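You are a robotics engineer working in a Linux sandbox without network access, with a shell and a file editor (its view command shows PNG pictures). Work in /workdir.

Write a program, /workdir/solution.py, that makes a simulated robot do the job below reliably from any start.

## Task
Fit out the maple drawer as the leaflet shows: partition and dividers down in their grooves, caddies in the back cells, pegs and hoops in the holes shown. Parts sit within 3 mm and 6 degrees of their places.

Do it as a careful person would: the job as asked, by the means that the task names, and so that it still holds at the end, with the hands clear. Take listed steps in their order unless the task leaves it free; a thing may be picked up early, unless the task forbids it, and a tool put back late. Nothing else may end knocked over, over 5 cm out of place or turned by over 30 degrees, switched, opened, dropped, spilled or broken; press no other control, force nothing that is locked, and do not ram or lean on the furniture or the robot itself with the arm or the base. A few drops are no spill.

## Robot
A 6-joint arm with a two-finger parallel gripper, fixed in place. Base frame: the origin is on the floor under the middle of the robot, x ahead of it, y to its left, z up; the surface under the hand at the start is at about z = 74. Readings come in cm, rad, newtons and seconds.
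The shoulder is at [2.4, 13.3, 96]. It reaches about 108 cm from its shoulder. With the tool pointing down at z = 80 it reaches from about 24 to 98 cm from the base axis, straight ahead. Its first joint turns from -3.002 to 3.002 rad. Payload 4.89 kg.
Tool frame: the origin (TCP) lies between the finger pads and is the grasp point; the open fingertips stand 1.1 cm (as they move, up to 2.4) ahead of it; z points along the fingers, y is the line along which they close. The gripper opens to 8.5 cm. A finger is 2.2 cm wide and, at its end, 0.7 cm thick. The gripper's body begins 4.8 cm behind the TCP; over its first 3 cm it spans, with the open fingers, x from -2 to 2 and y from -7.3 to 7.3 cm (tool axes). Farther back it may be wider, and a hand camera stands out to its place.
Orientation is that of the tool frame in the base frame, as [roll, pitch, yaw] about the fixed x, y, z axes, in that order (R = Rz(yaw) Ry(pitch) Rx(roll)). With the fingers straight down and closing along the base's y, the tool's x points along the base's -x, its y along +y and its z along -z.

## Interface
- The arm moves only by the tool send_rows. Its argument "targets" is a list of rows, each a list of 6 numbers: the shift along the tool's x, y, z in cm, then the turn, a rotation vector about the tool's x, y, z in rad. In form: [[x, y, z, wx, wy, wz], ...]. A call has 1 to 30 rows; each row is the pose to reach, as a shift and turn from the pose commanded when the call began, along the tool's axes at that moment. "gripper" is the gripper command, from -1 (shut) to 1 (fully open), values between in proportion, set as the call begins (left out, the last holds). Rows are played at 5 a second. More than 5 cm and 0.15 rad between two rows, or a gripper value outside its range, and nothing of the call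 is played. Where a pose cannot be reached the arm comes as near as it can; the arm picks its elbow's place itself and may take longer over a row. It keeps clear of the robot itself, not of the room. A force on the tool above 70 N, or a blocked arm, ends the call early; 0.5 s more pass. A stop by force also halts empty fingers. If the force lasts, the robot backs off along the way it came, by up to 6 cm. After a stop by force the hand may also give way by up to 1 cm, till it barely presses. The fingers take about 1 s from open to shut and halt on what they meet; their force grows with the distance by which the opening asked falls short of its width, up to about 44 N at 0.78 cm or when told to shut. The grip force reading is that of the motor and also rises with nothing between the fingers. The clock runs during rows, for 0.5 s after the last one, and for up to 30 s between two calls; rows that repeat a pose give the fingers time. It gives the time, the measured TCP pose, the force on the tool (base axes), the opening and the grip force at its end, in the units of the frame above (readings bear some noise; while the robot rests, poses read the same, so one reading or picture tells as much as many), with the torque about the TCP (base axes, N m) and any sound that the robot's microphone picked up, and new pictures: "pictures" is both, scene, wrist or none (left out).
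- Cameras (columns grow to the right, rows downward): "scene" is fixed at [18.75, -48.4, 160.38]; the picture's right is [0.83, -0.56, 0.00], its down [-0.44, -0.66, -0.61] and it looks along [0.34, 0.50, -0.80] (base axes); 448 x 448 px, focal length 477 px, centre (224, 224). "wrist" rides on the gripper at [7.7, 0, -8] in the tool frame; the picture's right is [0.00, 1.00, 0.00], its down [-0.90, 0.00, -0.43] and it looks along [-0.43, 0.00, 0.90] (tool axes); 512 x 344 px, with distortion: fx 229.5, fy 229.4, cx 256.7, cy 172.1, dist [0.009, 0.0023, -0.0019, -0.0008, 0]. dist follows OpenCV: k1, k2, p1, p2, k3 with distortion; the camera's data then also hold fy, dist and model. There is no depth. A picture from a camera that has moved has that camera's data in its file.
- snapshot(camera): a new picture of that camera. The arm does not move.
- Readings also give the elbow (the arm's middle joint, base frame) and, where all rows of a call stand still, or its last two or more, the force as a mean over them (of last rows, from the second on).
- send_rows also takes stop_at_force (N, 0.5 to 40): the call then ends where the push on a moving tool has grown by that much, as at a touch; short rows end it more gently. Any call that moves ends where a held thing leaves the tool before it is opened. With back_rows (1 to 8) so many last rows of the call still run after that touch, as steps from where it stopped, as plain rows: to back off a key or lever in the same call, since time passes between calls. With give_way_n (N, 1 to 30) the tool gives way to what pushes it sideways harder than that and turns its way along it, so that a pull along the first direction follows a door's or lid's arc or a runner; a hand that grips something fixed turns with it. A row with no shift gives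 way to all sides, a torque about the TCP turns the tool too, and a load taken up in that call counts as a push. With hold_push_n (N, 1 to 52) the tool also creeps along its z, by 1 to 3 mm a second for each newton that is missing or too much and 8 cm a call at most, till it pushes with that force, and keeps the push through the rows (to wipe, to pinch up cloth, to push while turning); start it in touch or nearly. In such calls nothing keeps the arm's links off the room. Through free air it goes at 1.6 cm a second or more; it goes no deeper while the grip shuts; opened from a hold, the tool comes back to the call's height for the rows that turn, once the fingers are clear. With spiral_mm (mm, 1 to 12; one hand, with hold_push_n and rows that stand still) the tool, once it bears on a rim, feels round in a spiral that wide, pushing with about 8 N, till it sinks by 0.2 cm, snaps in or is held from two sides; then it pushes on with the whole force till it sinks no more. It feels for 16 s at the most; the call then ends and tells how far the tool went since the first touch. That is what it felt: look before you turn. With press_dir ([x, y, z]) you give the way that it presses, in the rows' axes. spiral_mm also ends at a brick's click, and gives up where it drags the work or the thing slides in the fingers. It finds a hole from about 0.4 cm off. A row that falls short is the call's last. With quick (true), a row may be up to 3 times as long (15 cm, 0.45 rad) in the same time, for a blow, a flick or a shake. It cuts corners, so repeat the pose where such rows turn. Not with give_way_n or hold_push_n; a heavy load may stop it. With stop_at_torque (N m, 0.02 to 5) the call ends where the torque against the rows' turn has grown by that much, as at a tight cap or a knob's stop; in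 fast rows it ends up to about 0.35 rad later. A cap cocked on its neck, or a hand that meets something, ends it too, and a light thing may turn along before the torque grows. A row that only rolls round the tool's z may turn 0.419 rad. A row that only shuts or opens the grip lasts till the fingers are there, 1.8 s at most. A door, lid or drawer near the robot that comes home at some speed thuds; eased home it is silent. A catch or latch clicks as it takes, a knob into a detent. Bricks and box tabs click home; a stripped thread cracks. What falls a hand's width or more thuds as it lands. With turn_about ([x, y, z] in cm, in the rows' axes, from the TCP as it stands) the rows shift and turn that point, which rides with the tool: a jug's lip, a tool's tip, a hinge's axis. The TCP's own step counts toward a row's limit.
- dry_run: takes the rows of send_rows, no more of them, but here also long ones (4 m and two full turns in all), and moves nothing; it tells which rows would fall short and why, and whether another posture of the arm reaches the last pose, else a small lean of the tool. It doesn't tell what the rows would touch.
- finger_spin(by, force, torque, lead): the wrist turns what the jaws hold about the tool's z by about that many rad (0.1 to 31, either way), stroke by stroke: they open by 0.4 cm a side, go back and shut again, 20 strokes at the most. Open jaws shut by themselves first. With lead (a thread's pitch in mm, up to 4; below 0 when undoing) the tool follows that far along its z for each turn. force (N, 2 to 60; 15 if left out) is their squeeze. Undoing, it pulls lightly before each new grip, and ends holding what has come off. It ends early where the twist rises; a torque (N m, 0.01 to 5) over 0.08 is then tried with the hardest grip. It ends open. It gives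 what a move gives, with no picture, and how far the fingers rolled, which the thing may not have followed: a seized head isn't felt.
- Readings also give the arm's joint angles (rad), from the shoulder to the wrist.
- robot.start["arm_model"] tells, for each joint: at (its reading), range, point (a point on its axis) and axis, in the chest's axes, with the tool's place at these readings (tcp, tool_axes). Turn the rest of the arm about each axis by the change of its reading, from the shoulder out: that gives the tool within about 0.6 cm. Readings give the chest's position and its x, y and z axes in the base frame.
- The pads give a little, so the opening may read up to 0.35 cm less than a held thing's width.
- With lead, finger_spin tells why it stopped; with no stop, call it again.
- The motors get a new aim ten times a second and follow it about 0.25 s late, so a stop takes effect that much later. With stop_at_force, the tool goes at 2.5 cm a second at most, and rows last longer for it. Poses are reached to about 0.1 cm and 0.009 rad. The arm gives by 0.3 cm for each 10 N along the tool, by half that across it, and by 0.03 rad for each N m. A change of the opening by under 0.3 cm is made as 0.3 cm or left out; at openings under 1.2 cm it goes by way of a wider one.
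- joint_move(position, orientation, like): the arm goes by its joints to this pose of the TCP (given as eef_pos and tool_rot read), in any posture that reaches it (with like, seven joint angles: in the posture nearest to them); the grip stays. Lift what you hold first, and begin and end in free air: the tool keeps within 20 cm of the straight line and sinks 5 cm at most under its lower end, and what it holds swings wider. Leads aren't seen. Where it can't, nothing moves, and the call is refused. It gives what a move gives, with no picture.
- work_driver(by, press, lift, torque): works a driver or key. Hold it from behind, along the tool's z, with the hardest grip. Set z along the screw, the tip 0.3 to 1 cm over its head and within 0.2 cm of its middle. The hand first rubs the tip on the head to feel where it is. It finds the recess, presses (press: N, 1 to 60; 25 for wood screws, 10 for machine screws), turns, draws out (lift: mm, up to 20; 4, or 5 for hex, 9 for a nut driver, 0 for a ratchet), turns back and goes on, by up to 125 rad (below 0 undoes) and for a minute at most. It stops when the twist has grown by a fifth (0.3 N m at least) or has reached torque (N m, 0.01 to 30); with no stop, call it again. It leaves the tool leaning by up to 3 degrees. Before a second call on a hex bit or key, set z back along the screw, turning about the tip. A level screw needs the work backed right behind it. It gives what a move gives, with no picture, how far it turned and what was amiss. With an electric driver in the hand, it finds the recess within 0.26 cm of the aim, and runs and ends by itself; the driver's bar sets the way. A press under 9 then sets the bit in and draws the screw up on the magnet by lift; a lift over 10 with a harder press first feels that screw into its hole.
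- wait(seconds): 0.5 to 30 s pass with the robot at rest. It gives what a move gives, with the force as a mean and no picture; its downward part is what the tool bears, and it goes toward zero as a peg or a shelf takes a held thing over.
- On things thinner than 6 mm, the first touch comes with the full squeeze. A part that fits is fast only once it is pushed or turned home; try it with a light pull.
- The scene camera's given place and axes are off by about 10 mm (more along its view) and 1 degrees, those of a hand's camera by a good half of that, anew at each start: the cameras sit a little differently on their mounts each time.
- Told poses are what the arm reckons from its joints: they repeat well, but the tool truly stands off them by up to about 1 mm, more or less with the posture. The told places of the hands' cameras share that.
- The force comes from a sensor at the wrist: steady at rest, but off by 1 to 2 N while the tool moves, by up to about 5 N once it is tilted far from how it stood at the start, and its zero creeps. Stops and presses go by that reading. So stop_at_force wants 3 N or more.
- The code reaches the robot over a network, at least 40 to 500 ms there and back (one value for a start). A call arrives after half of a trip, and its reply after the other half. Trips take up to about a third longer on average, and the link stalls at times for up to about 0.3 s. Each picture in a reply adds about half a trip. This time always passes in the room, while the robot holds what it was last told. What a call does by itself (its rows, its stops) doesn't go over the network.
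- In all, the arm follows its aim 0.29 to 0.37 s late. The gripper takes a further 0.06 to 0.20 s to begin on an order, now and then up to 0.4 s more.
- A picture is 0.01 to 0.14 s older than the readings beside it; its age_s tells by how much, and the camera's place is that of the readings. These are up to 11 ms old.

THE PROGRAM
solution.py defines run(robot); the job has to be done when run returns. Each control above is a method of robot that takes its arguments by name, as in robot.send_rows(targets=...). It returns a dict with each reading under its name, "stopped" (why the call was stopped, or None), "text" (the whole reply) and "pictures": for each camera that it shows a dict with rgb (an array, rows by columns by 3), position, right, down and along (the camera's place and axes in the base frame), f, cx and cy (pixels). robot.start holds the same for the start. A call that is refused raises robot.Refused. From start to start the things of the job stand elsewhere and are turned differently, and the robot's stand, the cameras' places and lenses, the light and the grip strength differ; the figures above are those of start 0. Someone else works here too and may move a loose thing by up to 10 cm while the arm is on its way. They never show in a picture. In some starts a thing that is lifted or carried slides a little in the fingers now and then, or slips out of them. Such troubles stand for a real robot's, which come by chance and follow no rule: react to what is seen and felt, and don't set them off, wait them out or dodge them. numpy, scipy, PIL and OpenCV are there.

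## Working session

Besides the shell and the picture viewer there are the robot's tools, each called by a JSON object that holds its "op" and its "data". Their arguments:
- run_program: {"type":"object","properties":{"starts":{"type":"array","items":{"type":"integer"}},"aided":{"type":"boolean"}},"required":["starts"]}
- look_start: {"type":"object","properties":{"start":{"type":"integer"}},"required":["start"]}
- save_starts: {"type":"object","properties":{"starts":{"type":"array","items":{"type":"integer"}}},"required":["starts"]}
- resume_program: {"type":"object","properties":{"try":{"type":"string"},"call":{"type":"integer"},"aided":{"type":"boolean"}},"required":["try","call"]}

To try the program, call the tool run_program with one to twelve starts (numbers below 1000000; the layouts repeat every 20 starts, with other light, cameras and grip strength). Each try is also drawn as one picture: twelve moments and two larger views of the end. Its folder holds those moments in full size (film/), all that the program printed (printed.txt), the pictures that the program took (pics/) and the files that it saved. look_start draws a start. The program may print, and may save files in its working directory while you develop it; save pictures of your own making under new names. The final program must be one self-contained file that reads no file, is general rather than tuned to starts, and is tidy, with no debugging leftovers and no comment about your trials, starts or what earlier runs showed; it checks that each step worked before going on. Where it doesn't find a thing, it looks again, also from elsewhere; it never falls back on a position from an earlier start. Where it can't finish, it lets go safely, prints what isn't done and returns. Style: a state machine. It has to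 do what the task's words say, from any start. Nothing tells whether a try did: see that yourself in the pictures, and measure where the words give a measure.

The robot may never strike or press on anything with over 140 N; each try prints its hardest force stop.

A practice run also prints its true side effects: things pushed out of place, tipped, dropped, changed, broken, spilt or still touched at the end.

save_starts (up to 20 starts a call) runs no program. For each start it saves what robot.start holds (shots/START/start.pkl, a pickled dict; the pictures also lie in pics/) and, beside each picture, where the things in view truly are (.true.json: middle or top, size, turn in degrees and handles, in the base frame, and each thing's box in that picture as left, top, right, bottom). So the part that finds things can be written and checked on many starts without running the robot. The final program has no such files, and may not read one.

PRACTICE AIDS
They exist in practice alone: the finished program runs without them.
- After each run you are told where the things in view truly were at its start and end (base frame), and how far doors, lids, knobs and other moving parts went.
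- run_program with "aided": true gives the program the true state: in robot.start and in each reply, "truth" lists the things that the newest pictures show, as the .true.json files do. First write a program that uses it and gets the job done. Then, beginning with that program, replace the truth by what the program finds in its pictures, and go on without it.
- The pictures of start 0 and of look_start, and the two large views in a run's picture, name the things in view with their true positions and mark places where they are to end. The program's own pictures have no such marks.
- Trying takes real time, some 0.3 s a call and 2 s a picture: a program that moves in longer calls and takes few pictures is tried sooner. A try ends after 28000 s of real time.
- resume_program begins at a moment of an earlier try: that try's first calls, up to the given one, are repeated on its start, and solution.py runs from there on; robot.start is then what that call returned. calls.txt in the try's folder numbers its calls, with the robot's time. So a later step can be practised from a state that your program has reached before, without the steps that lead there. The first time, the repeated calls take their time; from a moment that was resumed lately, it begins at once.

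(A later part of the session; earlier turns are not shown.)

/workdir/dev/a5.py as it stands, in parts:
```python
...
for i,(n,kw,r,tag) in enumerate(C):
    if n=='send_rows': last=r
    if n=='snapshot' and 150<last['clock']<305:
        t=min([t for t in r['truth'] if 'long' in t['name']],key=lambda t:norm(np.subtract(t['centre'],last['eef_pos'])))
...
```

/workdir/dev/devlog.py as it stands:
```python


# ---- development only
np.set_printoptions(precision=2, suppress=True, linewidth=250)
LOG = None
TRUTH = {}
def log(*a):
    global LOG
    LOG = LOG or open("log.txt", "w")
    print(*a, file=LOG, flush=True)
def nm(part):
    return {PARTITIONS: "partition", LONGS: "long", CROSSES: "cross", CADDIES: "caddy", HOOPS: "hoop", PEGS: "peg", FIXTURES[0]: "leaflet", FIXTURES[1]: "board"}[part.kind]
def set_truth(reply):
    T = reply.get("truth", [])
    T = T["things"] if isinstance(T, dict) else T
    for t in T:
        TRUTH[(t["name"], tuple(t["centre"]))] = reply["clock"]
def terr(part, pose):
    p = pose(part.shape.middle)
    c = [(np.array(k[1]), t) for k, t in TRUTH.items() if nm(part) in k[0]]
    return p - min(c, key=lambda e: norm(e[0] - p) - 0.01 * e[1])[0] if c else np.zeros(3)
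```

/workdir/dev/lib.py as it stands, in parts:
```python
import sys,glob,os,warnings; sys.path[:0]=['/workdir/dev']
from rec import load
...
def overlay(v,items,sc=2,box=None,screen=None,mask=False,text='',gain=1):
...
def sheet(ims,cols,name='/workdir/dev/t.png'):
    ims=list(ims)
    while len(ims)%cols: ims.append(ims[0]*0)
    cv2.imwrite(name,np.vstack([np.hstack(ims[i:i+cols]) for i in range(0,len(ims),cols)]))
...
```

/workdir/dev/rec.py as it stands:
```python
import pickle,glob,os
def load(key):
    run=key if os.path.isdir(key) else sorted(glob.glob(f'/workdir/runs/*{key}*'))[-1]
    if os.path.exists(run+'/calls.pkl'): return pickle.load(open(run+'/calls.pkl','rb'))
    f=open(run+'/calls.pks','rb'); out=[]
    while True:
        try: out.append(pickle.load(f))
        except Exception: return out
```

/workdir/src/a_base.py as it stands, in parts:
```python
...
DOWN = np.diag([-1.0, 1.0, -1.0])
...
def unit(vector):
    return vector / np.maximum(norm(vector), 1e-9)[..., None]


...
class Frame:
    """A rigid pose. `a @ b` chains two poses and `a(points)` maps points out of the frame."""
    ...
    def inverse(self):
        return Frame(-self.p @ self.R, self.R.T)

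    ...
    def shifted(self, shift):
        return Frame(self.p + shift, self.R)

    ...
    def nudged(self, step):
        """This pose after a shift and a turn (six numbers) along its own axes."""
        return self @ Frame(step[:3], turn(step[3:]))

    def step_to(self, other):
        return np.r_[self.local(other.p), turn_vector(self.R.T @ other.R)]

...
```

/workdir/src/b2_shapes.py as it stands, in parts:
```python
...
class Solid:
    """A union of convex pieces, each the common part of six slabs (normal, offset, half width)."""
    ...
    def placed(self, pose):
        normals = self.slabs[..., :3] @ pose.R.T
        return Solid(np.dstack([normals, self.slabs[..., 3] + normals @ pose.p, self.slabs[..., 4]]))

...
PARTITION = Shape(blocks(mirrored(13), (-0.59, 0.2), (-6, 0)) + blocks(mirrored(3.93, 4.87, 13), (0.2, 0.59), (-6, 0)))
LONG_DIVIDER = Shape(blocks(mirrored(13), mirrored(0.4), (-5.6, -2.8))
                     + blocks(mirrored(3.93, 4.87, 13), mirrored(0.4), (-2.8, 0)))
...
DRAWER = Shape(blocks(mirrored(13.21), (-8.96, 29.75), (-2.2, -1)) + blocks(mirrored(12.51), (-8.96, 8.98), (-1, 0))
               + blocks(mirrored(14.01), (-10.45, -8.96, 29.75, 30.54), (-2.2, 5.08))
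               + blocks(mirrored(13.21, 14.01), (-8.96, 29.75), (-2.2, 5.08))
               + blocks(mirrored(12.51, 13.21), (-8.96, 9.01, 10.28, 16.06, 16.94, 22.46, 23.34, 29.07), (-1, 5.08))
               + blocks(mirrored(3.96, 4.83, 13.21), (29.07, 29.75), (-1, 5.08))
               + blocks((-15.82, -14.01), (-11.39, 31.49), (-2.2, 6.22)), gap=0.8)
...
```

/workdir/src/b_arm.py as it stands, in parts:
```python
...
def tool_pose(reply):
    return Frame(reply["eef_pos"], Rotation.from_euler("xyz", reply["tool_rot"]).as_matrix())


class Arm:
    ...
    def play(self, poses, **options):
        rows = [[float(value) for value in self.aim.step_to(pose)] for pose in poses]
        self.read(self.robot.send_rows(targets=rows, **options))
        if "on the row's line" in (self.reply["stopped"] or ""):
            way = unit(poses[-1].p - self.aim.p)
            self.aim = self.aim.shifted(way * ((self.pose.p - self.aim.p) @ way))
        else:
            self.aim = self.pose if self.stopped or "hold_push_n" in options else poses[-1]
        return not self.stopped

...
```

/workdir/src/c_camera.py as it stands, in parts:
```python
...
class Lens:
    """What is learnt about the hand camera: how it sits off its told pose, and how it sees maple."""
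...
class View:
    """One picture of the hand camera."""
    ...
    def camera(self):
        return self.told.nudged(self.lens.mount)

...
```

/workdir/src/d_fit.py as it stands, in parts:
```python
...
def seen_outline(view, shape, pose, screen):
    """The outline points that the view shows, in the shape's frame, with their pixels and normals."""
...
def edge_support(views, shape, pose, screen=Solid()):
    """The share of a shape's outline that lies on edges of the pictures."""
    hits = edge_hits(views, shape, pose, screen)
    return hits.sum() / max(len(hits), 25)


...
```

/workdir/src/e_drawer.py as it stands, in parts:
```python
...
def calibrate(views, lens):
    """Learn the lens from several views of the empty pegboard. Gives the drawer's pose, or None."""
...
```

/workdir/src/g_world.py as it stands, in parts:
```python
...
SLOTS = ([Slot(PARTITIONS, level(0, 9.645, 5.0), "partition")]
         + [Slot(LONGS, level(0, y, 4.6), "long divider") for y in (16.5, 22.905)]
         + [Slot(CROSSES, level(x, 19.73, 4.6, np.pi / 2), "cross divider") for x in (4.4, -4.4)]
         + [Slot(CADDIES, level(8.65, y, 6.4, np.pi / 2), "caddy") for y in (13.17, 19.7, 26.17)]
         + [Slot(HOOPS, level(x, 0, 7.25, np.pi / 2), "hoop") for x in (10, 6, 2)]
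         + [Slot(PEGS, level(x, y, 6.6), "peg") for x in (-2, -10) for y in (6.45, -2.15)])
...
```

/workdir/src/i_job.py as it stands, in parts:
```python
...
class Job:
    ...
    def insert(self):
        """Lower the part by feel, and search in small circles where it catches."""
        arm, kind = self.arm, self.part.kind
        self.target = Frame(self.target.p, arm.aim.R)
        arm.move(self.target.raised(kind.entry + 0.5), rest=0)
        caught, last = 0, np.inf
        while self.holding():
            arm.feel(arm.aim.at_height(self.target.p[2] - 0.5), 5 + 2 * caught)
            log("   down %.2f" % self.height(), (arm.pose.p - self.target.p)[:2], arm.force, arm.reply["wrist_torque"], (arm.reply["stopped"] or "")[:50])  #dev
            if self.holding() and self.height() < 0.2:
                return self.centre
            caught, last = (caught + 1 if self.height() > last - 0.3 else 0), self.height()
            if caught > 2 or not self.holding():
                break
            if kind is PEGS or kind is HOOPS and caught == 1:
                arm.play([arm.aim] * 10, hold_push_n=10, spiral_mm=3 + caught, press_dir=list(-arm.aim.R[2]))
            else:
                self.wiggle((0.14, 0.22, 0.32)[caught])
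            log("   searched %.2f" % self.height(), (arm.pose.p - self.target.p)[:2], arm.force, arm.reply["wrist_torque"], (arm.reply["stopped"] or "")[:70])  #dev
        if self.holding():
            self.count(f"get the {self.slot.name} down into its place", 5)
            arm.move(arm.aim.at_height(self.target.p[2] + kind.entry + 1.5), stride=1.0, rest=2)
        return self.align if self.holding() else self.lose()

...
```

```bash
cd /workdir; cat runs/012_start61/log.txt | cut -c1-200 | tail -n +81
```

```text
   drawer edges [ 0.04 -0.01  1.73] sup 0.96 [4]
   centre [ 0.08  0.06 -0.03]
 141.6 release long divider [53.6  21.49 80.7 ] w 0.81
   drawer edges [-0.06 -0.01 -1.76] sup 0.93 [17]
   holes-edges [ 0.01 -0.01  0.15]
   track long sup 0.92 n 146 step [ 0.07  0.06 -0.  ] 0.001 err [-0.19  0.04  0.02]
   placed [ 0.07  0.06 -0.  ] 0.0005099581176827354
 145.6 choose long divider [53.6  21.52 88.24] w 1.8
 145.6 approach long divider [53.6  21.52 88.24] w 1.8
   plan cost 0.29 grip [ 0.    0.   -0.01] lean 0.00 open 2.8 roll 0.62
   track long sup 0.94 n 144 step [-0.03  0.02  0.  ] 0.001 err [-0.08  0.05 -0.06]
 150.1 grasp long divider [52.58 49.6  86.78] w 2.73
   at pick [ 0.16 -0.   -0.09 -1.77 -2.34  2.37] 
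   track long sup 0.87 n 98 step [-0.05  0.02 -0.01] 0.001 err [-0.13  0.07 -0.07]
   closed 0.81 step [ 0.21  0.01 -0.09 -0.   -0.    0.  ]
 157.8 carry long divider [52.59 49.56 80.25] w 0.81
 162.4 align long divider [53.74 27.93 89.4 ] w 0.81
   held long sup 0.34/0.86 step [-0.   -0.01  0.   -0.06  0.02 -0.03] [  0.17   0.04   1.27  -2.49 -50.46   2.42] err [-0.07 -0.09  1.69]
   drawer edges [-0.02  0.02  0.16] sup 0.95 [7]
   holes-edges [-0.01 -0.03  0.04]
   off [ 0.06 -0.1  -0.51] [-0.84 50.33  3.34]
   held long sup 0.79/0.83 step [-0.    0.01 -0.   -0.29 -0.47  2.33] [ -0.01   0.02   0.04  -1.17 -12.18   2.24] err [-0.05 -0.09 -0.12]
   drawer edges [ 0.02  0.04 -0.22] sup 0.96 [7]
   holes-edges [-0.01 -0.04 -0.53]
   off [-0.1  -0.04  0.04] [0.99 0.8  3.84]
   held long sup 0.83/0.85 step [-0.03  0.   -0.   -0.08 -0.47  1.35] [ -0.05   0.01   0.05   0.5  -11.98   1.46] err [-0.02 -0.1  -0.1 ]
   drawer edges [0.03 0.05 0.24] sup 0.95 [7]
   holes-edges [-0.01 -0.04 -0.45]
   off [-0.1  -0.03  0.02] [ 1.97  2.28 -1.25]
 171.2 insert long divider [53.92 27.85 88.87] w 0.81
   down 0.94 [0.05 0.  ] [-0.1  0.5 -0.2] [-0.03, 0.0, -0.04] stopped in row 14: the force on the tool changed b
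   searched 0.79 [0.04 0.08] [-2.4 -1.4  0.3] [-0.06, -0.04, -0.08] 
   down 0.42 [0.07 0.06] [ 0.  -0.3 -0.3] [0.03, 0.0, 0.01] stopped in row 4: the force on the tool changed by
   searched 0.41 [0.07 0.07] [-0.6 -0.8  4. ] [0.0, -0.04, -0.06] 
   down 0.40 [0.07 0.06] [ 0.2 -0.3  0.3] [-0.03, -0.13, -0.04] stopped in row 2: the force on the tool changed by
   searched 0.39 [0.08 0.07] [-1.  -1.   5.2] [-0.03, 0.03, -0.06] 
   down 0.39 [0.07 0.06] [ 0.  -0.2  0.1] [-0.01, -0.14, -0.01] stopped in row 3: the force on the tool changed by
   searched 0.38 [0.09 0.07] [-0.7 -0.7  3.9] [-0.06, -0.18, -0.04] 
   down 0.38 [0.09 0.06] [-0.6 -0.4  1.1] [-0.01, -0.17, -0.04] stopped in row 3: the force on the tool changed by
 200.4 align long divider [53.89 27.92 89.53] w 0.81
   held long sup 0.84/0.83 step [ 0.11 -0.02  0.01  0.22 -0.49 -2.23] [  0.13  -0.03  -0.05  -0.41 -55.03  -1.67] err [-0.23  0.05  0.35]
   drawer edges [0.   0.02 0.5 ] sup 0.93 [7]
   holes-edges [-0.01 -0.05 -0.84]
   off [ 0.04 -0.11 -0.64] [ 3.06  8.76 -1.87]
   held long sup 0.84/0.83 step [-0.03  0.02  0.    0.19 -0.26 -2.77] [-0.19  0.03  0.41  0.43 11.83 -3.79] err [-0.22  0.07  0.35]
   drawer edges [0.03 0.06 1.27] sup 0.95 [7]
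   holes-edges [-0.   -0.05 -0.66]
   off [-0.05 -0.12  0.07] [ 3.13 10.   -0.04]
   held long sup 0.82/0.75 step [ 0.01  0.    0.    0.08 -0.35  2.5 ] [  0.04  -0.01  -0.09  -1.03 -51.96   3.81] err [-0.2   0.02  0.39]
   drawer edges [-0.03  0.04  0.07] sup 0.95 [7]
   holes-edges [-0.01 -0.04 -0.6 ]
   off [-0.02 -0.07  0.03] [2.34 2.36 0.96]
 214.6 insert long divider [53.92 27.87 88.87] w 0.81
   down 1.74 [-0.    0.07] [-0.6  0.3  0. ] [-0.03, -0.01, 0.01] stopped in row 12: the force on the tool changed b
   searched 1.48 [0.04 0.1 ] [-2.6 -1.5  0.2] [-0.03, 0.03, 0.01] 
   down 0.55 [0.01 0.1 ] [ 0.2  0.1 -0.1] [-0.01, 0.02, 0.01] stopped in row 5: the force on the tool changed by
   searched 0.35 [0.04 0.09] [-2.6  0.   0.7] [-0.03, 0.09, 0.0] 
   down 0.35 [0.04 0.05] [-0.2  0.2 -0.1] [-0.01, -0.01, 0.02] stopped in row 2: the force on the tool changed by
   searched 0.33 [0.05 0.07] [-2.9  0.7  6. ] [0.01, 0.24, 0.01] 
   down 0.33 [0.04 0.06] [ 0.2 -0.3  0.7] [0.04, 0.1, 0.0] stopped in row 3: the force on the tool changed by
   searched 0.32 [0.06 0.09] [-0.7 -0.9  6.9] [-0.07, 0.34, 0.0] 
   down 0.32 [0.06 0.08] [-1.   0.   1.9] [-0.02, -0.17, 0.0] stopped in row 3: the force on the tool changed by
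 243.7 align long divider [53.93 27.92 89.55] w 0.81
   held long sup 0.83/0.87 step [ 0.01 -0.01  0.    0.08 -0.34 -1.94] [-0.14  0.    0.41  1.36 16.43 -2.56] err [-0.19  0.07  0.37]
   drawer edges [ 0.02  0.03 -0.1 ] sup 0.96 [7]
   holes-edges [-0.01 -0.02 -0.11]
   off [ 0.   -0.1  -0.65] [1.33 5.69 0.04]
   held long sup 0.80/0.87 step [-0.   -0.03  0.   -0.07 -0.32  0.17] [-0.15 -0.02  0.4   1.28 14.19 -1.03] err [-0.19  0.05  0.32]
   drawer edges [0.01 0.01 0.32] sup 0.94 [7]
   holes-edges [-0.   -0.03 -0.4 ]
   off [-0.02 -0.1   0.  ] [ 2.26 -1.99 -0.11]
 250.0 insert long divider [53.96 27.93 88.9 ] w 0.81
   down 1.33 [0.02 0.07] [-0.7 -0.7 -0.1] [-0.01, -0.05, 0.02] stopped in row 13: the force on the tool changed b
   searched 1.10 [0.02 0.06] [-2.2 -2.6  0.2] [-0.01, 0.12, 0.03] 
   down 0.31 [0.03 0.05] [ 0.2 -0.3  0.6] [0.03, 0.1, 0.03] stopped in row 5: the force on the tool changed by
   searched 0.30 [0.03 0.04] [-1.3 -1.   5.8] [0.01, 0.06, 0.02] 
   down 0.30 [0.02 0.04] [0.  0.  0.5] [0.04, -0.09, 0.04] stopped in row 3: the force on the tool changed by
   searched 0.29 [0.03 0.03] [-0.8 -0.7  6.4] [0.04, 0.27, 0.02] 
   down 0.29 [0.02 0.03] [-0.4 -0.5  0.3] [0.09, -0.18, 0.01] stopped in row 3: the force on the tool changed by
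   searched 0.28 [0.04 0.04] [-0.4 -0.7  5.6] [-0.06, 0.14, 0.01] 
   down 0.28 [0.03 0.04] [0.3 0.  1.7] [0.03, 0.09, 0.01] stopped in row 3: the force on the tool changed by
 279.4 align long divider [53.98 27.91 89.62] w 0.81
   held long sup 0.84/0.92 step [ 0.02  0.04  0.   -0.03 -0.36 -0.35] [-0.11  0.04  0.38  0.18 11.46 -1.13] err [-0.17  0.07  0.33]
   drawer edges [0.02 0.05 0.53] sup 0.95 [7]
   holes-edges [-0.01 -0.05 -0.69]
   off [-0.11 -0.12 -0.33] [ 1.38 -8.46 -0.13]
   held long sup 0.89/0.89 step [-0.   -0.02  0.    0.46 -0.01 -1.26] [-0.01 -0.02  0.01  1.73 -2.59 -1.18] err [-0.09  0.05 -0.05]
   drawer edges [0.   0.04 0.95] sup 0.95 [7]
   holes-edges [-0.01 -0.05 -0.82]
   off [-0.08 -0.11  0.07] [ 1.8   3.55 -2.45]
 281.9 insert long divider [53.94 27.91 89.22] w 0.81
   down 5.79 [0.07 0.1 ] [ 0.4  0.  -0.4] [-0.01, 0.04, 0.0] stopped in row 4: the force on the tool changed by
   searched 5.64 [0.02 0.07] [-2.4  0.7  0.6] [0.02, 0.1, 0.06] 
   down -0.14 [0.06 0.06] [-0.4  0.1  4. ] [-0.06, 0.1, 0.04] stopped in row 14: the force on the tool changed b
 293.3 centre long divider [53.92 27.86 82.25] w 0.81
   held long sup 0.82/0.83 step [ 0.02  0.   -0.    0.21  0.01  1.4 ] [ 0.05  0.   -0.05  0.59 -0.11  1.44] err [-0.18  0.01 -0.12]
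   drawer edges [-0.05  0.04 -0.59] sup 0.92 [0]
   centre [ 0.07  0.02 -0.14]
   held long sup 0.81/0.81 step [-0.04 -0.   -0.01  0.3  -0.01 -0.13] [-0.   -0.   -0.07  1.86  0.59  0.04] err [-0.06  0.03 -0.1 ]
   drawer edges [0.04 0.01 0.28] sup 0.91 [0]
   centre [ 0.06  0.04 -0.12]
   held long sup 0.82/0.82 step [ 0.01  0.   -0.    0.05 -0.12  0.29] [ 0.05  0.   -0.06  0.35 -0.38  0.25] err [-0.07  0.03 -0.08]
   drawer edges [ 0.   -0.    0.46] sup 0.93 [0]
   centre [ 0.06  0.05 -0.1 ]
   held long sup 0.82/0.82 step [ 0.01  0.02 -0.    0.03  0.1   0.04] [ 0.04  0.02 -0.05  0.44  0.2   0.07] err [-0.06  0.03 -0.04]
   drawer edges [-0.  -0.  -0.3] sup 0.96 [0]
   centre [ 0.06  0.05 -0.06]
 304.1 release long divider [53.91 27.89 82.43] w 0.81
   drawer edges [ 0.03 -0.01  0.18] sup 0.94 [7]
   holes-edges [-0.   -0.04 -0.85]
   track long sup 0.89 n 140 step [-0.03  0.07 -0.  ] 0.001 err [-0.08  0.02  0.02]
   placed [-0.03  0.07 -0.  ] 0.0006224449722854309
 308.5 choose long divider [54.32 27.92 89.82] w 1.8
 308.5 approach cross divider [54.32 27.92 89.82] w 1.8
   plan cost 1.43 grip [ 1.3   0.   -0.01] lean 0.00 open 2.8 roll 0.68
   track cross sup 0.95 n 101 step [ 0.03  0.02 -0.  ] 0.001 err [-0.01  0.05 -0.05]
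 312.9 grasp cross divider [51.24 53.84 86.79] w 2.73
   at pick [  0.04  -0.05   0.01  -2.24 -11.21   0.23] 
   track cross sup 0.94 n 69 step [ 0.01  0.   -0.  ] 0.000 err [ 0.    0.06 -0.05]
   closed 0.81 step [ 0.03 -0.05  0.01 -0.   -0.01  0.  ]
 320.6 carry cross divider [51.23 53.8  80.35] w 0.81
 326.9 align cross divider [58.05 25.99 88.37] w 0.81
   held cross sup 0.85/0.75 step [ 0.06  0.06  0.   -0.02 -0.    1.88] [-0.01  0.06  0.05 -0.03 -0.1   1.93] err [ 0.07 -0.03 -0.03]
   drawer edges [0.04 0.03 0.66] sup 0.76 [1]
   off [-0.14 -0.08 -0.64] [  4.29 -14.58  -2.82]
   held cross sup 0.90/0.89 step [-0.01 -0.    0.   -0.   -0.08  0.32] [-0.01 -0.    0.06 -0.02 -0.41  0.17] err [ 0.06 -0.03  0.01]
   drawer edges [-0.01  0.01 -0.12] sup 0.82 [0]
   off [-0.12 -0.07  0.02] [ 4.36 -8.59  1.44]
   held cross sup 0.85/0.80 step [ 0.02 -0.01  0.    0.01  0.02 -0.94] [-0.06 -0.02  0.04  0.    4.83 -0.88] err [ 0.09  0.01 -0.02]
   drawer edges [-0.02 -0.01  0.15] sup 0.85 [0]
   off [-0.07 -0.13  0.05] [ 6.36 -8.57 -2.33]
 343.1 insert cross divider [57.97 26.03 87.68] w 0.81
   down -0.05 [0.07 0.09] [ 0.6 -0.5  1.3] [0.09, 0.01, 0.0] stopped in row 16: the force on the tool changed b
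 349.2 centre cross divider [57.97 25.99 80.78] w 0.81
 349.2 release cross divider [57.97 25.99 80.78] w 0.81
   drawer edges [-0.04  0.01 -0.98] sup 0.81 [5]
   holes-edges [ 0.01 -0.14  2.63]
   track cross sup 0.90 n 99 step [ 0.07  0.18 -0.  ] 0.001 err [ 0.05 -0.04  0.02]
   placed [ 0.18 -0.07 -0.  ] 0.0010791516738845035
 353.4 choose cross divider [58.   25.92 88.29] w 1.8
 353.4 approach cross divider [58.   25.92 88.29] w 1.8
   plan cost 1.19 grip [ 1.3   0.   -0.01] lean 0.00 open 2.8 roll 0.73
   track cross sup 0.95 n 101 step [ 0.01  0.03 -0.  ] 0.000 err [-0.03  0.05 -0.04]
 359.0 grasp cross divider [51.23 58.04 86.8 ] w 2.79
   at pick [ 0.02 -0.06 -0.08 -4.08 -9.63  1.11] 
   track cross sup 0.92 n 69 step [ 0.02 -0.02 -0.  ] 0.000 err [-0.01  0.03 -0.04]
   closed 0.81 step [ 0.   -0.08 -0.08 -0.   -0.01  0.  ]
 366.5 carry cross divider [51.19 58.   80.28] w 0.81
 372.9 align cross divider [49.19 25.98 88.41] w 0.81
   held cross sup 0.87/0.93 step [ 0.02  0.05  0.   -0.02 -0.14  2.33] [ 0.03  0.05  0.07 -0.01  1.46  2.3 ] err [ 0.12 -0.   -0.01]
   drawer edges [ 0.04  0.12 -1.98] sup 0.87 [0]
   off [-0.08  0.02 -0.77] [-0.14 -8.59 -2.6 ]
   held cross sup 0.93/0.92 step [ 0.    0.    0.    0.01 -0.15 -0.73] [ 0.01  0.    0.07  0.02  1.88 -0.62] err [ 0.06 -0.03  0.03]
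   drawer edges [-0.01  0.01 -0.09] sup 0.89 [0]
   off [-0.13 -0.06 -0.1 ] [ 6.98 -3.59 -2.37]
   held cross sup 0.92/0.92 step [-0.01 -0.03  0.    0.   -0.11 -0.14] [-0.   -0.03  0.07  0.01  2.9   0.02] err [ 0.01  0.01 -0.03]
   drawer edges [-0.    0.   -0.61] sup 0.89 [0]
   off [-0.07 -0.09 -0.04] [ 6.07 -3.61  0.87]
 388.9 insert cross divider [49.2  26.11 87.68] w 0.81
   down 2.66 [0.07 0.07] [-1.2 -1.5  2.1] [0.08, 0.06, 0.06] stopped in row 11: the force on the tool changed b
   searched 2.43 [0.12 0.06] [-0.3 -1.4  0.1] [0.01, 0.02, 0.03] 
   down -0.03 [0.08 0.04] [ 0.3 -0.7  1.5] [0.25, 0.07, 0.06] stopped in row 7: the force on the tool changed by
 399.9 centre cross divider [49.21 26.06 80.71] w 0.81
 399.9 release cross divider [49.21 26.06 80.71] w 0.81
   drawer edges [0.01 0.   1.23] sup 0.89 [5]
   holes-edges [-0.02 -0.13 -0.52]
   track cross sup 0.90 n 116 step [ 0.05  0.18 -0.  ] 0.003 err [-0.03 -0.02  0.02]
   placed [ 0.18 -0.05 -0.  ] 0.0028887752514957414
 404.1 choose cross divider [49.3  25.99 88.25] w 1.8
 404.1 approach caddy [49.3  25.99 88.25] w 1.8
   plan cost 0.15 grip [0.   0.   0.38] lean 0.00 open 3.2 roll 0.92
   track caddy sup 0.72 n 317 step [0.13 0.02 0.  ] 0.004 err [ 0.04  0.04 -0.01]
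 409.2 grasp caddy [ 41.05 -16.62  88.56] w 3.21
   at pick [-0.08 -0.24  0.27 -7.93  7.07  1.71] 
   track caddy sup 0.75 n 275 step [ 0.02 -0.02  0.  ] 0.004 err [ 0.07  0.03 -0.01]
   closed 1.2 step [-0.09 -0.21  0.27 -0.01  0.01 -0.  ]
 417.1 carry caddy [ 41.19 -16.63  82.07] w 1.2
 422.7 align caddy [62.35 18.22 90.79] w 1.2
   held caddy sup 0.74/0.72 step [ 0.01  0.03 -0.    0.72  0.67  6.61] [-0.02  0.05 -0.02  4.49  6.55  6.18] err [ 0.04  0.01 -0.08]
   drawer edges [-0.12  0.06 -5.9 ] sup 0.84 [7]
   holes-edges [0.05 0.   4.74]
   off [-0.29 -0.07 -0.62] [ 6.26 -9.25  4.72]
   held caddy sup 0.74/0.68 step [ 0.01  0.01 -0.   -0.33  1.1  -9.43] [ -0.06  -0.03  -0.02  -7.64  12.93 -10.65] err [ 0.06 -0.05  0.02]
   drawer edges [-0.06  0.2  -6.66] sup 0.69 [2]
   off [-0.19  0.02  0.08] [  7.13 -11.04 -21.34]
   held caddy sup 0.70/0.67 step [-0.09  0.02 -0.    0.11  0.39 -1.12] [-0.12  0.   -0.02 -3.54  6.55 -0.18] err [ 0.08 -0.02 -0.03]
   drawer edges [ 0.   -0.03  0.01] sup 0.74 [3]
   off [-0.21 -0.03  0.12] [  5.64 -11.21  -5.45]
 438.8 insert caddy [62.27 18.37 90.04] w 1.2
   down 0.01 [0.17 0.05] [ 0.2 -0.7  1.7] [0.08, -0.05, 0.0] stopped in row 16: the force on the tool changed b
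 444.8 centre caddy [62.23 18.39 83.27] w 1.2
 444.8 release caddy [62.23 18.39 83.27] w 1.2
   drawer edges [-0.02  0.04 -0.98] sup 0.71 [4]
   track caddy sup 0.61 n 197 step [ 0.07  0.04 -0.  ] 0.008 err [-0.01 -0.06 -0.01]
   placed [ 0.04 -0.07 -0.  ] 0.007624967286240373
 448.8 choose caddy [62.27 18.55 90.8 ] w 2.19
 448.8 approach caddy [62.27 18.55 90.8 ] w 2.19
   plan cost 0.37 grip [0.   0.   0.38] lean 0.00 open 3.2 roll -1.22
   track caddy sup 0.71 n 315 step [0.07 0.03 0.  ] 0.002 err [-0.09 -0.01  0.01]
 454.7 grasp caddy [ 37.96 -28.95  88.93] w 3.21
   at pick [  0.34   0.17   0.62  -2.   -10.77   2.45] 
   track caddy sup 0.05 n 286 step [ 0.18 -0.4  -0.  ] 0.025 err [ 0.09 -0.41  0.01]
   LOSE [ 38.06 -28.94  88.88] None None
 462.2 search caddy [ 38.06 -28.94  88.88] w 3.21
   drawer edges [ 0.22 -0.16  7.32] sup 0.89 [4, 0, 0]
   track board sup 0.88 n 297 step [ 0.07  0.   -0.01] 0.002 err [0. 0. 0.]
   track caddy sup 0.67 n 820 step [ 0.07  0.01 -0.02] 0.002 err [-0.08  0.   -0.02]
   track hoop sup 0.71 n 421 step [ 0.08  0.04 -0.01] 0.002 err [-0.02  0.03 -0.08]
   track hoop sup 0.49 n 252 step [ 0.06  0.01 -0.  ] 0.007 err [-0.02  0.02 -0.08]
   track hoop sup 0.58 n 329 step [ 0.03  0.04 -0.02] 0.002 err [-0.06  0.02 -0.09]
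  find caddy False 0.70,0.73/0.1
 477.8 choose caddy [ 42.47 -28.02  99.54] w 3.21
 477.8 approach caddy [ 42.47 -28.02  99.54] w 3.21
   plan cost 0.38 grip [0.   0.   0.38] lean 0.00 open 3.2 roll 1.30
   track caddy sup 0.72 n 324 step [ 0.08 -0.03  0.  ] 0.005 err [-0.01 -0.02 -0.02]
 483.8 grasp caddy [ 56.69 -36.28  88.73] w 3.21
   at pick [-0.25 -0.28  0.44 -5.71  9.79  6.21] 
   track caddy sup 0.71 n 279 step [-0.    0.01  0.01] 0.002 err [-0.   -0.01 -0.01]
   closed 1.2 step [-0.24 -0.29  0.43 -0.01  0.01  0.  ]
 491.5 carry caddy [ 56.69 -36.27  82.24] w 1.2
 498.2 align caddy [62.42 25.07 93.14] w 1.2
   held caddy sup 0.72/0.68 step [0.02 0.05 0.   0.58 1.01 3.46] [-0.08  0.07  0.05  0.97 14.96  0.88] err [0.03 0.01 0.  ]
   drawer edges [-0.21  0.04 -2.02] sup 0.84 [6]
   holes-edges [ 0.06 -0.1   6.83]
   off [-0.45 -0.22 -2.81] [ 6.69 -8.13  6.08]
   held caddy sup 0.69/0.66 step [-0.01  0.01 -0.    0.56  1.09 -2.4 ] [-0.07  0.02 -0.02  1.61 14.45 -0.53] err [ 0.08 -0.03  0.03]
   drawer edges [ 0.09  0.09 -3.76] sup 0.68 [4]
   off [-0.05 -0.05  0.07] [ 11.66 -12.66 -13.97]
   held caddy sup 0.71/0.67 step [-0.01 -0.    0.    0.25 -0.21 -0.6 ] [-0.07 -0.01  0.02 -1.26 13.98 -1.67] err [0.05 0.03 0.04]
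   drawer edges [-0.07  0.   -1.91] sup 0.83 [3]
   off [-0.15 -0.11  0.05] [ 9.79 -9.98 -5.54]
 515.8 insert caddy [62.24 25.02 90.28] w 1.2
   down 0.05 [0.15 0.08] [ 0.8 -0.5  1.2] [0.08, 0.03, 0.01] stopped in row 16: the force on the tool changed b
 521.8 centre caddy [62.24 24.99 83.48] w 1.2
 521.8 release caddy [62.24 24.99 83.48] w 1.2
   drawer edges [ 0.   -0.02 -0.06] sup 0.93 [8]
   holes-edges [ 0.04 -0.09  4.46]
   track caddy sup 0.57 n 176 step [0.1  0.09 0.  ] 0.008 err [ 0.01 -0.02 -0.  ]
   placed [ 0.09 -0.1   0.  ] 0.008088664696660107
 526.2 choose caddy [62.3  25.19 90.98] w 2.19
 526.2 approach caddy [62.3  25.19 90.98] w 2.19
   plan cost 0.39 grip [0.   0.   0.38] lean 0.00 open 3.2 roll -1.33
   track caddy sup 0.72 n 315 step [0.05 0.03 0.  ] 0.005 err [-0.05  0.07 -0.01]
 532.4 grasp caddy [ 35.77 -38.25  89.24] w 3.21
   at pick [  0.29   0.08   0.92  -6.27 -11.86   4.56] 
   track caddy sup 0.81 n 275 step [0.01 0.01 0.01] 0.003 err [-0.04  0.09  0.  ]
 539.9 choose caddy [ 35.86 -38.2   89.21] w 3.21
 539.9 approach caddy [ 35.86 -38.2   89.21] w 3.21
   plan cost 0.28 grip [0.   0.   0.38] lean 0.00 open 3.2 roll -1.33
   track caddy sup 0.70 n 315 step [-0.02 -0.01  0.  ] 0.002 err [-0.06  0.08  0.  ]
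 542.1 grasp caddy [ 35.86 -38.2   89.19] w 3.21
   at pick [  0.33   0.1    0.97  -7.78 -10.39   4.61] 
   track caddy sup 0.82 n 278 step [ 0.01 -0.03  0.01] 0.004 err [-0.06  0.05  0.01]
 549.7 choose caddy [ 35.89 -38.19  89.25] w 3.21
 549.7 approach caddy [ 35.89 -38.19  89.25] w 3.21
   plan cost 0.28 grip [0.   0.   0.38] lean 0.01 open 3.2 roll -1.33
   track caddy sup 0.69 n 316 step [ 0.01  0.02 -0.  ] 0.002 err [-0.05  0.07  0.01]
 551.9 grasp caddy [ 35.89 -38.19  89.24] w 3.21
   at pick [ 0.32  0.07  0.91 -9.7  -8.97  3.5 ] 
   track caddy sup 0.82 n 277 step [ 0.   -0.01  0.01] 0.002 err [-0.05  0.06  0.02]
 559.3 choose caddy [ 35.89 -38.25  89.25] w 3.21
 559.3 approach caddy [ 35.89 -38.25  89.25] w 3.21
   plan cost 0.28 grip [0.   0.   0.38] lean 0.01 open 3.2 roll -1.33
   track caddy sup 0.69 n 316 step [-0.01 -0.   -0.  ] 0.003 err [-0.06  0.06  0.02]
 561.6 grasp caddy [ 35.89 -38.25  89.24] w 3.21
   at pick [  0.37   0.07   0.89 -10.63  -7.97   2.19] 
   track caddy sup 0.82 n 276 step [-0.    0.01  0.01] 0.003 err [-0.07  0.07  0.03]
 569.3 choose caddy [ 35.91 -38.22  89.25] w 3.21
 569.3 approach caddy [ 35.91 -38.22  89.25] w 3.21
   plan cost 0.28 grip [0.   0.   0.38] lean 0.01 open 3.2 roll -1.34
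   track caddy sup 0.69 n 316 step [ 0.02 -0.    0.  ] 0.003 err [-0.05  0.07  0.03]
 571.5 grasp caddy [ 35.91 -38.23  89.24] w 3.21
   at pick [  0.32   0.07   0.9   -9.44 -12.07   3.06] 
   track caddy sup 0.81 n 277 step [-0.01 -0.02  0.01] 0.001 err [-0.07  0.06  0.04]
 579.2 choose caddy [ 35.93 -38.27  89.29] w 3.21
 579.2 approach caddy [ 35.93 -38.27  89.29] w 3.21
   plan cost 0.28 grip [0.   0.   0.38] lean 0.01 open 3.2 roll -1.33
   track caddy sup 0.68 n 315 step [-0.   -0.   -0.01] 0.001 err [-0.07  0.06  0.03]
 581.4 grasp caddy [ 35.93 -38.27  89.27] w 3.21
   at pick [  0.3    0.08   0.92 -10.89 -12.15   3.68] 
   track caddy sup 0.83 n 276 step [ 0.03 -0.01  0.01] 0.004 err [-0.04  0.05  0.03]
 588.9 choose caddy [ 35.98 -38.28  89.3 ] w 3.21
 588.9 approach caddy [ 35.98 -38.28  89.3 ] w 3.21
   plan cost 0.28 grip [0.   0.   0.38] lean 0.01 open 3.2 roll -1.33
   track caddy sup 0.66 n 315 step [-0.03 -0.01 -0.01] 0.003 err [-0.06  0.05  0.03]
 591.1 grasp caddy [ 35.98 -38.29  89.29] w 3.21
   at pick [  0.3    0.07   0.92 -12.51 -12.39   3.11] 
   track caddy sup 0.81 n 275 step [0.01 0.02 0.01] 0.004 err [-0.05  0.07  0.03]
 598.6 choose caddy [ 35.91 -38.3   89.28] w 3.21
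 598.6 approach caddy [ 35.91 -38.3   89.28] w 3.21
   plan cost 0.28 grip [0.   0.   0.38] lean 0.01 open 3.2 roll -1.34
   track caddy sup 0.68 n 315 step [-0.01 -0.    0.  ] 0.006 err [-0.06  0.07  0.04]
 600.8 grasp caddy [ 35.91 -38.3   89.27] w 3.21
   at pick [  0.34   0.06   0.95 -13.61 -12.47   4.79] 
   track caddy sup 0.82 n 276 step [0.   0.02 0.01] 0.006 err [-0.06  0.09  0.04]
 608.1 choose caddy [ 35.93 -38.29  89.32] w 3.21
 608.1 approach caddy [ 35.93 -38.29  89.32] w 3.21
   plan cost 0.28 grip [0.   0.   0.38] lean 0.02 open 3.2 roll -1.34
   track caddy sup 0.66 n 316 step [-0.   -0.01 -0.  ] 0.005 err [-0.06  0.07  0.04]
 610.4 grasp caddy [ 35.93 -38.29  89.3 ] w 3.21
   at pick [  0.3    0.06   0.9  -12.07 -11.85   4.04] 
   track caddy sup 0.80 n 277 step [ 0.02 -0.    0.  ] 0.003 err [-0.04  0.07  0.04]
 618.1 choose caddy [ 35.97 -38.28  89.29] w 3.21
 618.1 approach caddy [ 35.97 -38.28  89.29] w 3.21
   plan cost 0.28 grip [0.   0.   0.38] lean 0.02 open 3.2 roll -1.33
   track caddy sup 0.68 n 316 step [-0.03 -0.02 -0.  ] 0.001 err [-0.07  0.06  0.04]
 620.3 grasp caddy [ 35.97 -38.29  89.28] w 3.21
   at pick [  0.32   0.01   0.93 -12.75 -10.95   2.49] 
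   track caddy sup 0.79 n 277 step [0.02 0.01 0.  ] 0.002 err [-0.05  0.07  0.04]
 628.1 choose caddy [ 35.9  -38.35  89.33] w 3.21
 628.1 approach caddy [ 35.9  -38.35  89.33] w 3.21
   plan cost 0.28 grip [0.   0.   0.38] lean 0.02 open 3.2 roll -1.33
   track caddy sup 0.65 n 315 step [ 0.02 -0.02  0.  ] 0.005 err [-0.04  0.04  0.05]
 630.3 grasp caddy [ 35.9  -38.36  89.32] w 3.21
   at pick [  0.33   0.06   0.99 -13.29 -10.63   5.23] 
   track caddy sup 0.78 n 277 step [-0.03  0.   -0.01] 0.006 err [-0.07  0.05  0.04]
 637.7 choose caddy [ 35.99 -38.29  89.27] w 3.21
 637.7 approach caddy [ 35.99 -38.29  89.27] w 3.21
   plan cost 0.28 grip [0.   0.   0.38] lean 0.02 open 3.2 roll -1.34
   track caddy sup 0.67 n 316 step [ 0.02  0.03 -0.  ] 0.003 err [-0.05  0.08  0.04]
 640.0 grasp caddy [ 36.   -38.3   89.27] w 3.21
   at pick [  0.35   0.05   0.93 -10.79 -12.4    2.99] 
   track caddy sup 0.78 n 278 step [0.01 0.01 0.  ] 0.003 err [-0.04  0.09  0.04]
 647.2 choose caddy [ 36.   -38.26  89.27] w 3.21
 647.2 approach caddy [ 36.   -38.26  89.27] w 3.21
GIVE UP could not get at the caddy
```

```bash
cd /workdir; cat > dev/a6.py <<'EOF'
import sys; sys.path[:0]=['/workdir/dev']
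from lib import *
import collections
runs=sys.argv[1:]
def skew(p): return np.array([[0,-p[2],p[1]],[p[2],0,-p[0]],[-p[1],p[0],0]])
def sim(C,mode,stopmode,N=(0.05,0.004),S=(0.05,0.005),Q=(0.005,0.0002),verbose=False):
    aim=tool_pose(C[0][2]); P=np.diag([.03**2]*3+[.002**2]*3); out=[]
    Nn=np.diag(np.repeat(N,3)**2); Ss=np.diag(np.repeat(S,3)**2); Qq=np.diag(np.repeat(Q,3)**2)
    for name,kw,r,tag in C[1:]:
        if name!='send_rows' or 'refused' in r: continue
        rows=np.array(kw['targets']); pose=tool_pose(r); end=aim.nudged(rows[-1]); old=aim
        st=r['stopped'] or ''
        if "on the row's line" in st:
            way=unit(end.p-aim.p); aim=aim.shifted(way*((pose.p-aim.p)@way))
            if stopmode==1: aim=Frame(aim.p,pose.R)
            if stopmode==2: aim=pose
        elif st or 'hold_push_n' in kw: aim=pose
        else: aim=end
        s=aim.inverse()@old; A=np.block([[s.R,skew(s.p)@s.R],[np.zeros((3,3)),s.R]]); P=A@P@A.T+Qq
        if st or 'hold_push_n' in kw: P=P+Ss; continue
        rest=len(rows)>1 and np.allclose(rows[-1],rows[-2]); free=tag not in('insert','centre') and 'gripper' not in kw or tag=='approach'
        if rest and free:
            e=aim.step_to(pose); out.append(e)
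            if verbose: print(tag,'%.0f'%r['clock'],e*[1,1,1,1e3,1e3,1e3])
            if mode=='kal':
                K=P@np.linalg.inv(P+Nn); aim=aim.nudged(K@e); P=P-K@P
            elif mode!='none': aim=aim.nudged(mode*e)
    return np.array(out)
for run in runs:
    C=load(run)
    print(collections.Counter(''.join(c for c in (r.get('stopped') or '') if not c.isdigit()) for n,k,r,t in C))
    for sm in (0,1,2):
        for mode in ('none',0.4,0.7,'kal'):
            o=sim(C,mode,sm); print(sm,mode,len(o),'rms',np.sqrt((o**2).mean(0))*[1,1,1,1e3,1e3,1e3],'max',np.abs(o).max(0)*[1,1,1,1e3,1e3,1e3])
EOF
python dev/a6.py 012_start61
```

```text
Counter({'': 305, "stopped in row : the force on the tool changed by as much as was asked; the commanded pose now lies on the row's line, as far along as the tool got": 24})
0 none 131 rms [0.23 0.12 0.52 8.21 8.02 2.97] max [ 0.54  0.48  0.99 14.64 12.97  7.99]
0 0.4 131 rms [0.03 0.03 0.04 1.94 3.28 2.15] max [ 0.11  0.11  0.18  6.73 12.66  6.14]
0 0.7 131 rms [0.03 0.03 0.04 2.05 3.47 2.41] max [ 0.13  0.1   0.14  6.2  12.08  7.36]
0 kal 131 rms [0.03 0.03 0.03 2.06 3.02 1.94] max [ 0.1   0.09  0.1   5.72 12.82  5.27]
1 none 131 rms [0.1  0.06 0.07 2.52 2.8  1.9 ] max [0.21 0.15 0.18 6.18 8.06 5.14]
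1 0.4 131 rms [0.03 0.03 0.04 1.9  2.85 2.15] max [0.1  0.09 0.13 5.57 9.35 6.22]
1 0.7 131 rms [0.03 0.03 0.04 2.01 3.22 2.4 ] max [ 0.13  0.1   0.14  6.2  10.33  7.36]
1 kal 131 rms [0.03 0.03 0.03 2.05 2.67 1.92] max [0.07 0.09 0.08 5.63 9.5  5.25]
2 none 131 rms [0.03 0.03 0.07 2.52 2.8  1.9 ] max [0.09 0.09 0.18 6.18 8.06 5.14]
2 0.4 131 rms [0.03 0.03 0.04 1.9  2.85 2.15] max [0.1  0.08 0.13 5.57 9.35 6.22]
2 0.7 131 rms [0.03 0.03 0.04 2.01 3.22 2.4 ] max [ 0.13  0.08  0.14  6.2  10.33  7.36]
2 kal 131 rms [0.03 0.03 0.03 2.05 2.67 1.92] max [0.07 0.08 0.11 5.52 9.48 5.23]
```

```bash
cd /workdir; cat > dev/a7.py <<'EOF'
import sys; sys.path[:0]=['/workdir/dev']
from lib import *
C=load('012_start61')
lens=Lens()
Vs=[]; last=None
for i,(n,k,r,t) in enumerate(C):
    if n=='send_rows': last=r
    if n=='snapshot': Vs.append((i,t,last['clock'],View({**last,**r},lens)))
D=calibrate([v for _,t,_,v in Vs if t=='survey'],lens); print(D.p,lens.mount)
i,t,c,v=[x for x in Vs if x[1]=='centre'][0]
P=D@SLOTS[0].pose
print(len(seen_outline(v,DRAWER,D,Solid())[0]),len(seen_outline(v,DRAWER,D,PARTITION.solid.placed(P))[0]), edge_support([v],DRAWER,D))
print(v.camera.p)
i2,t2,c2,v2=[x for x in Vs if x[1]=='align' and x[2]>162][0]
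h=v2.tool@Frame([0,0,1.7],DOWN)
sheet([overlay(v,[(DRAWER,D),(PARTITION,P)],mask=True),overlay(v2,[(LONG_DIVIDER,h)],mask=True)],1)
EOF
python dev/a7.py
```

```text
[53.43  4.97 76.22] [ 0.02 -0.23  0.02  0.01  0.01 -0.  ]
31 0 0.054530687324304654
[45.61 14.64 88.94]
```

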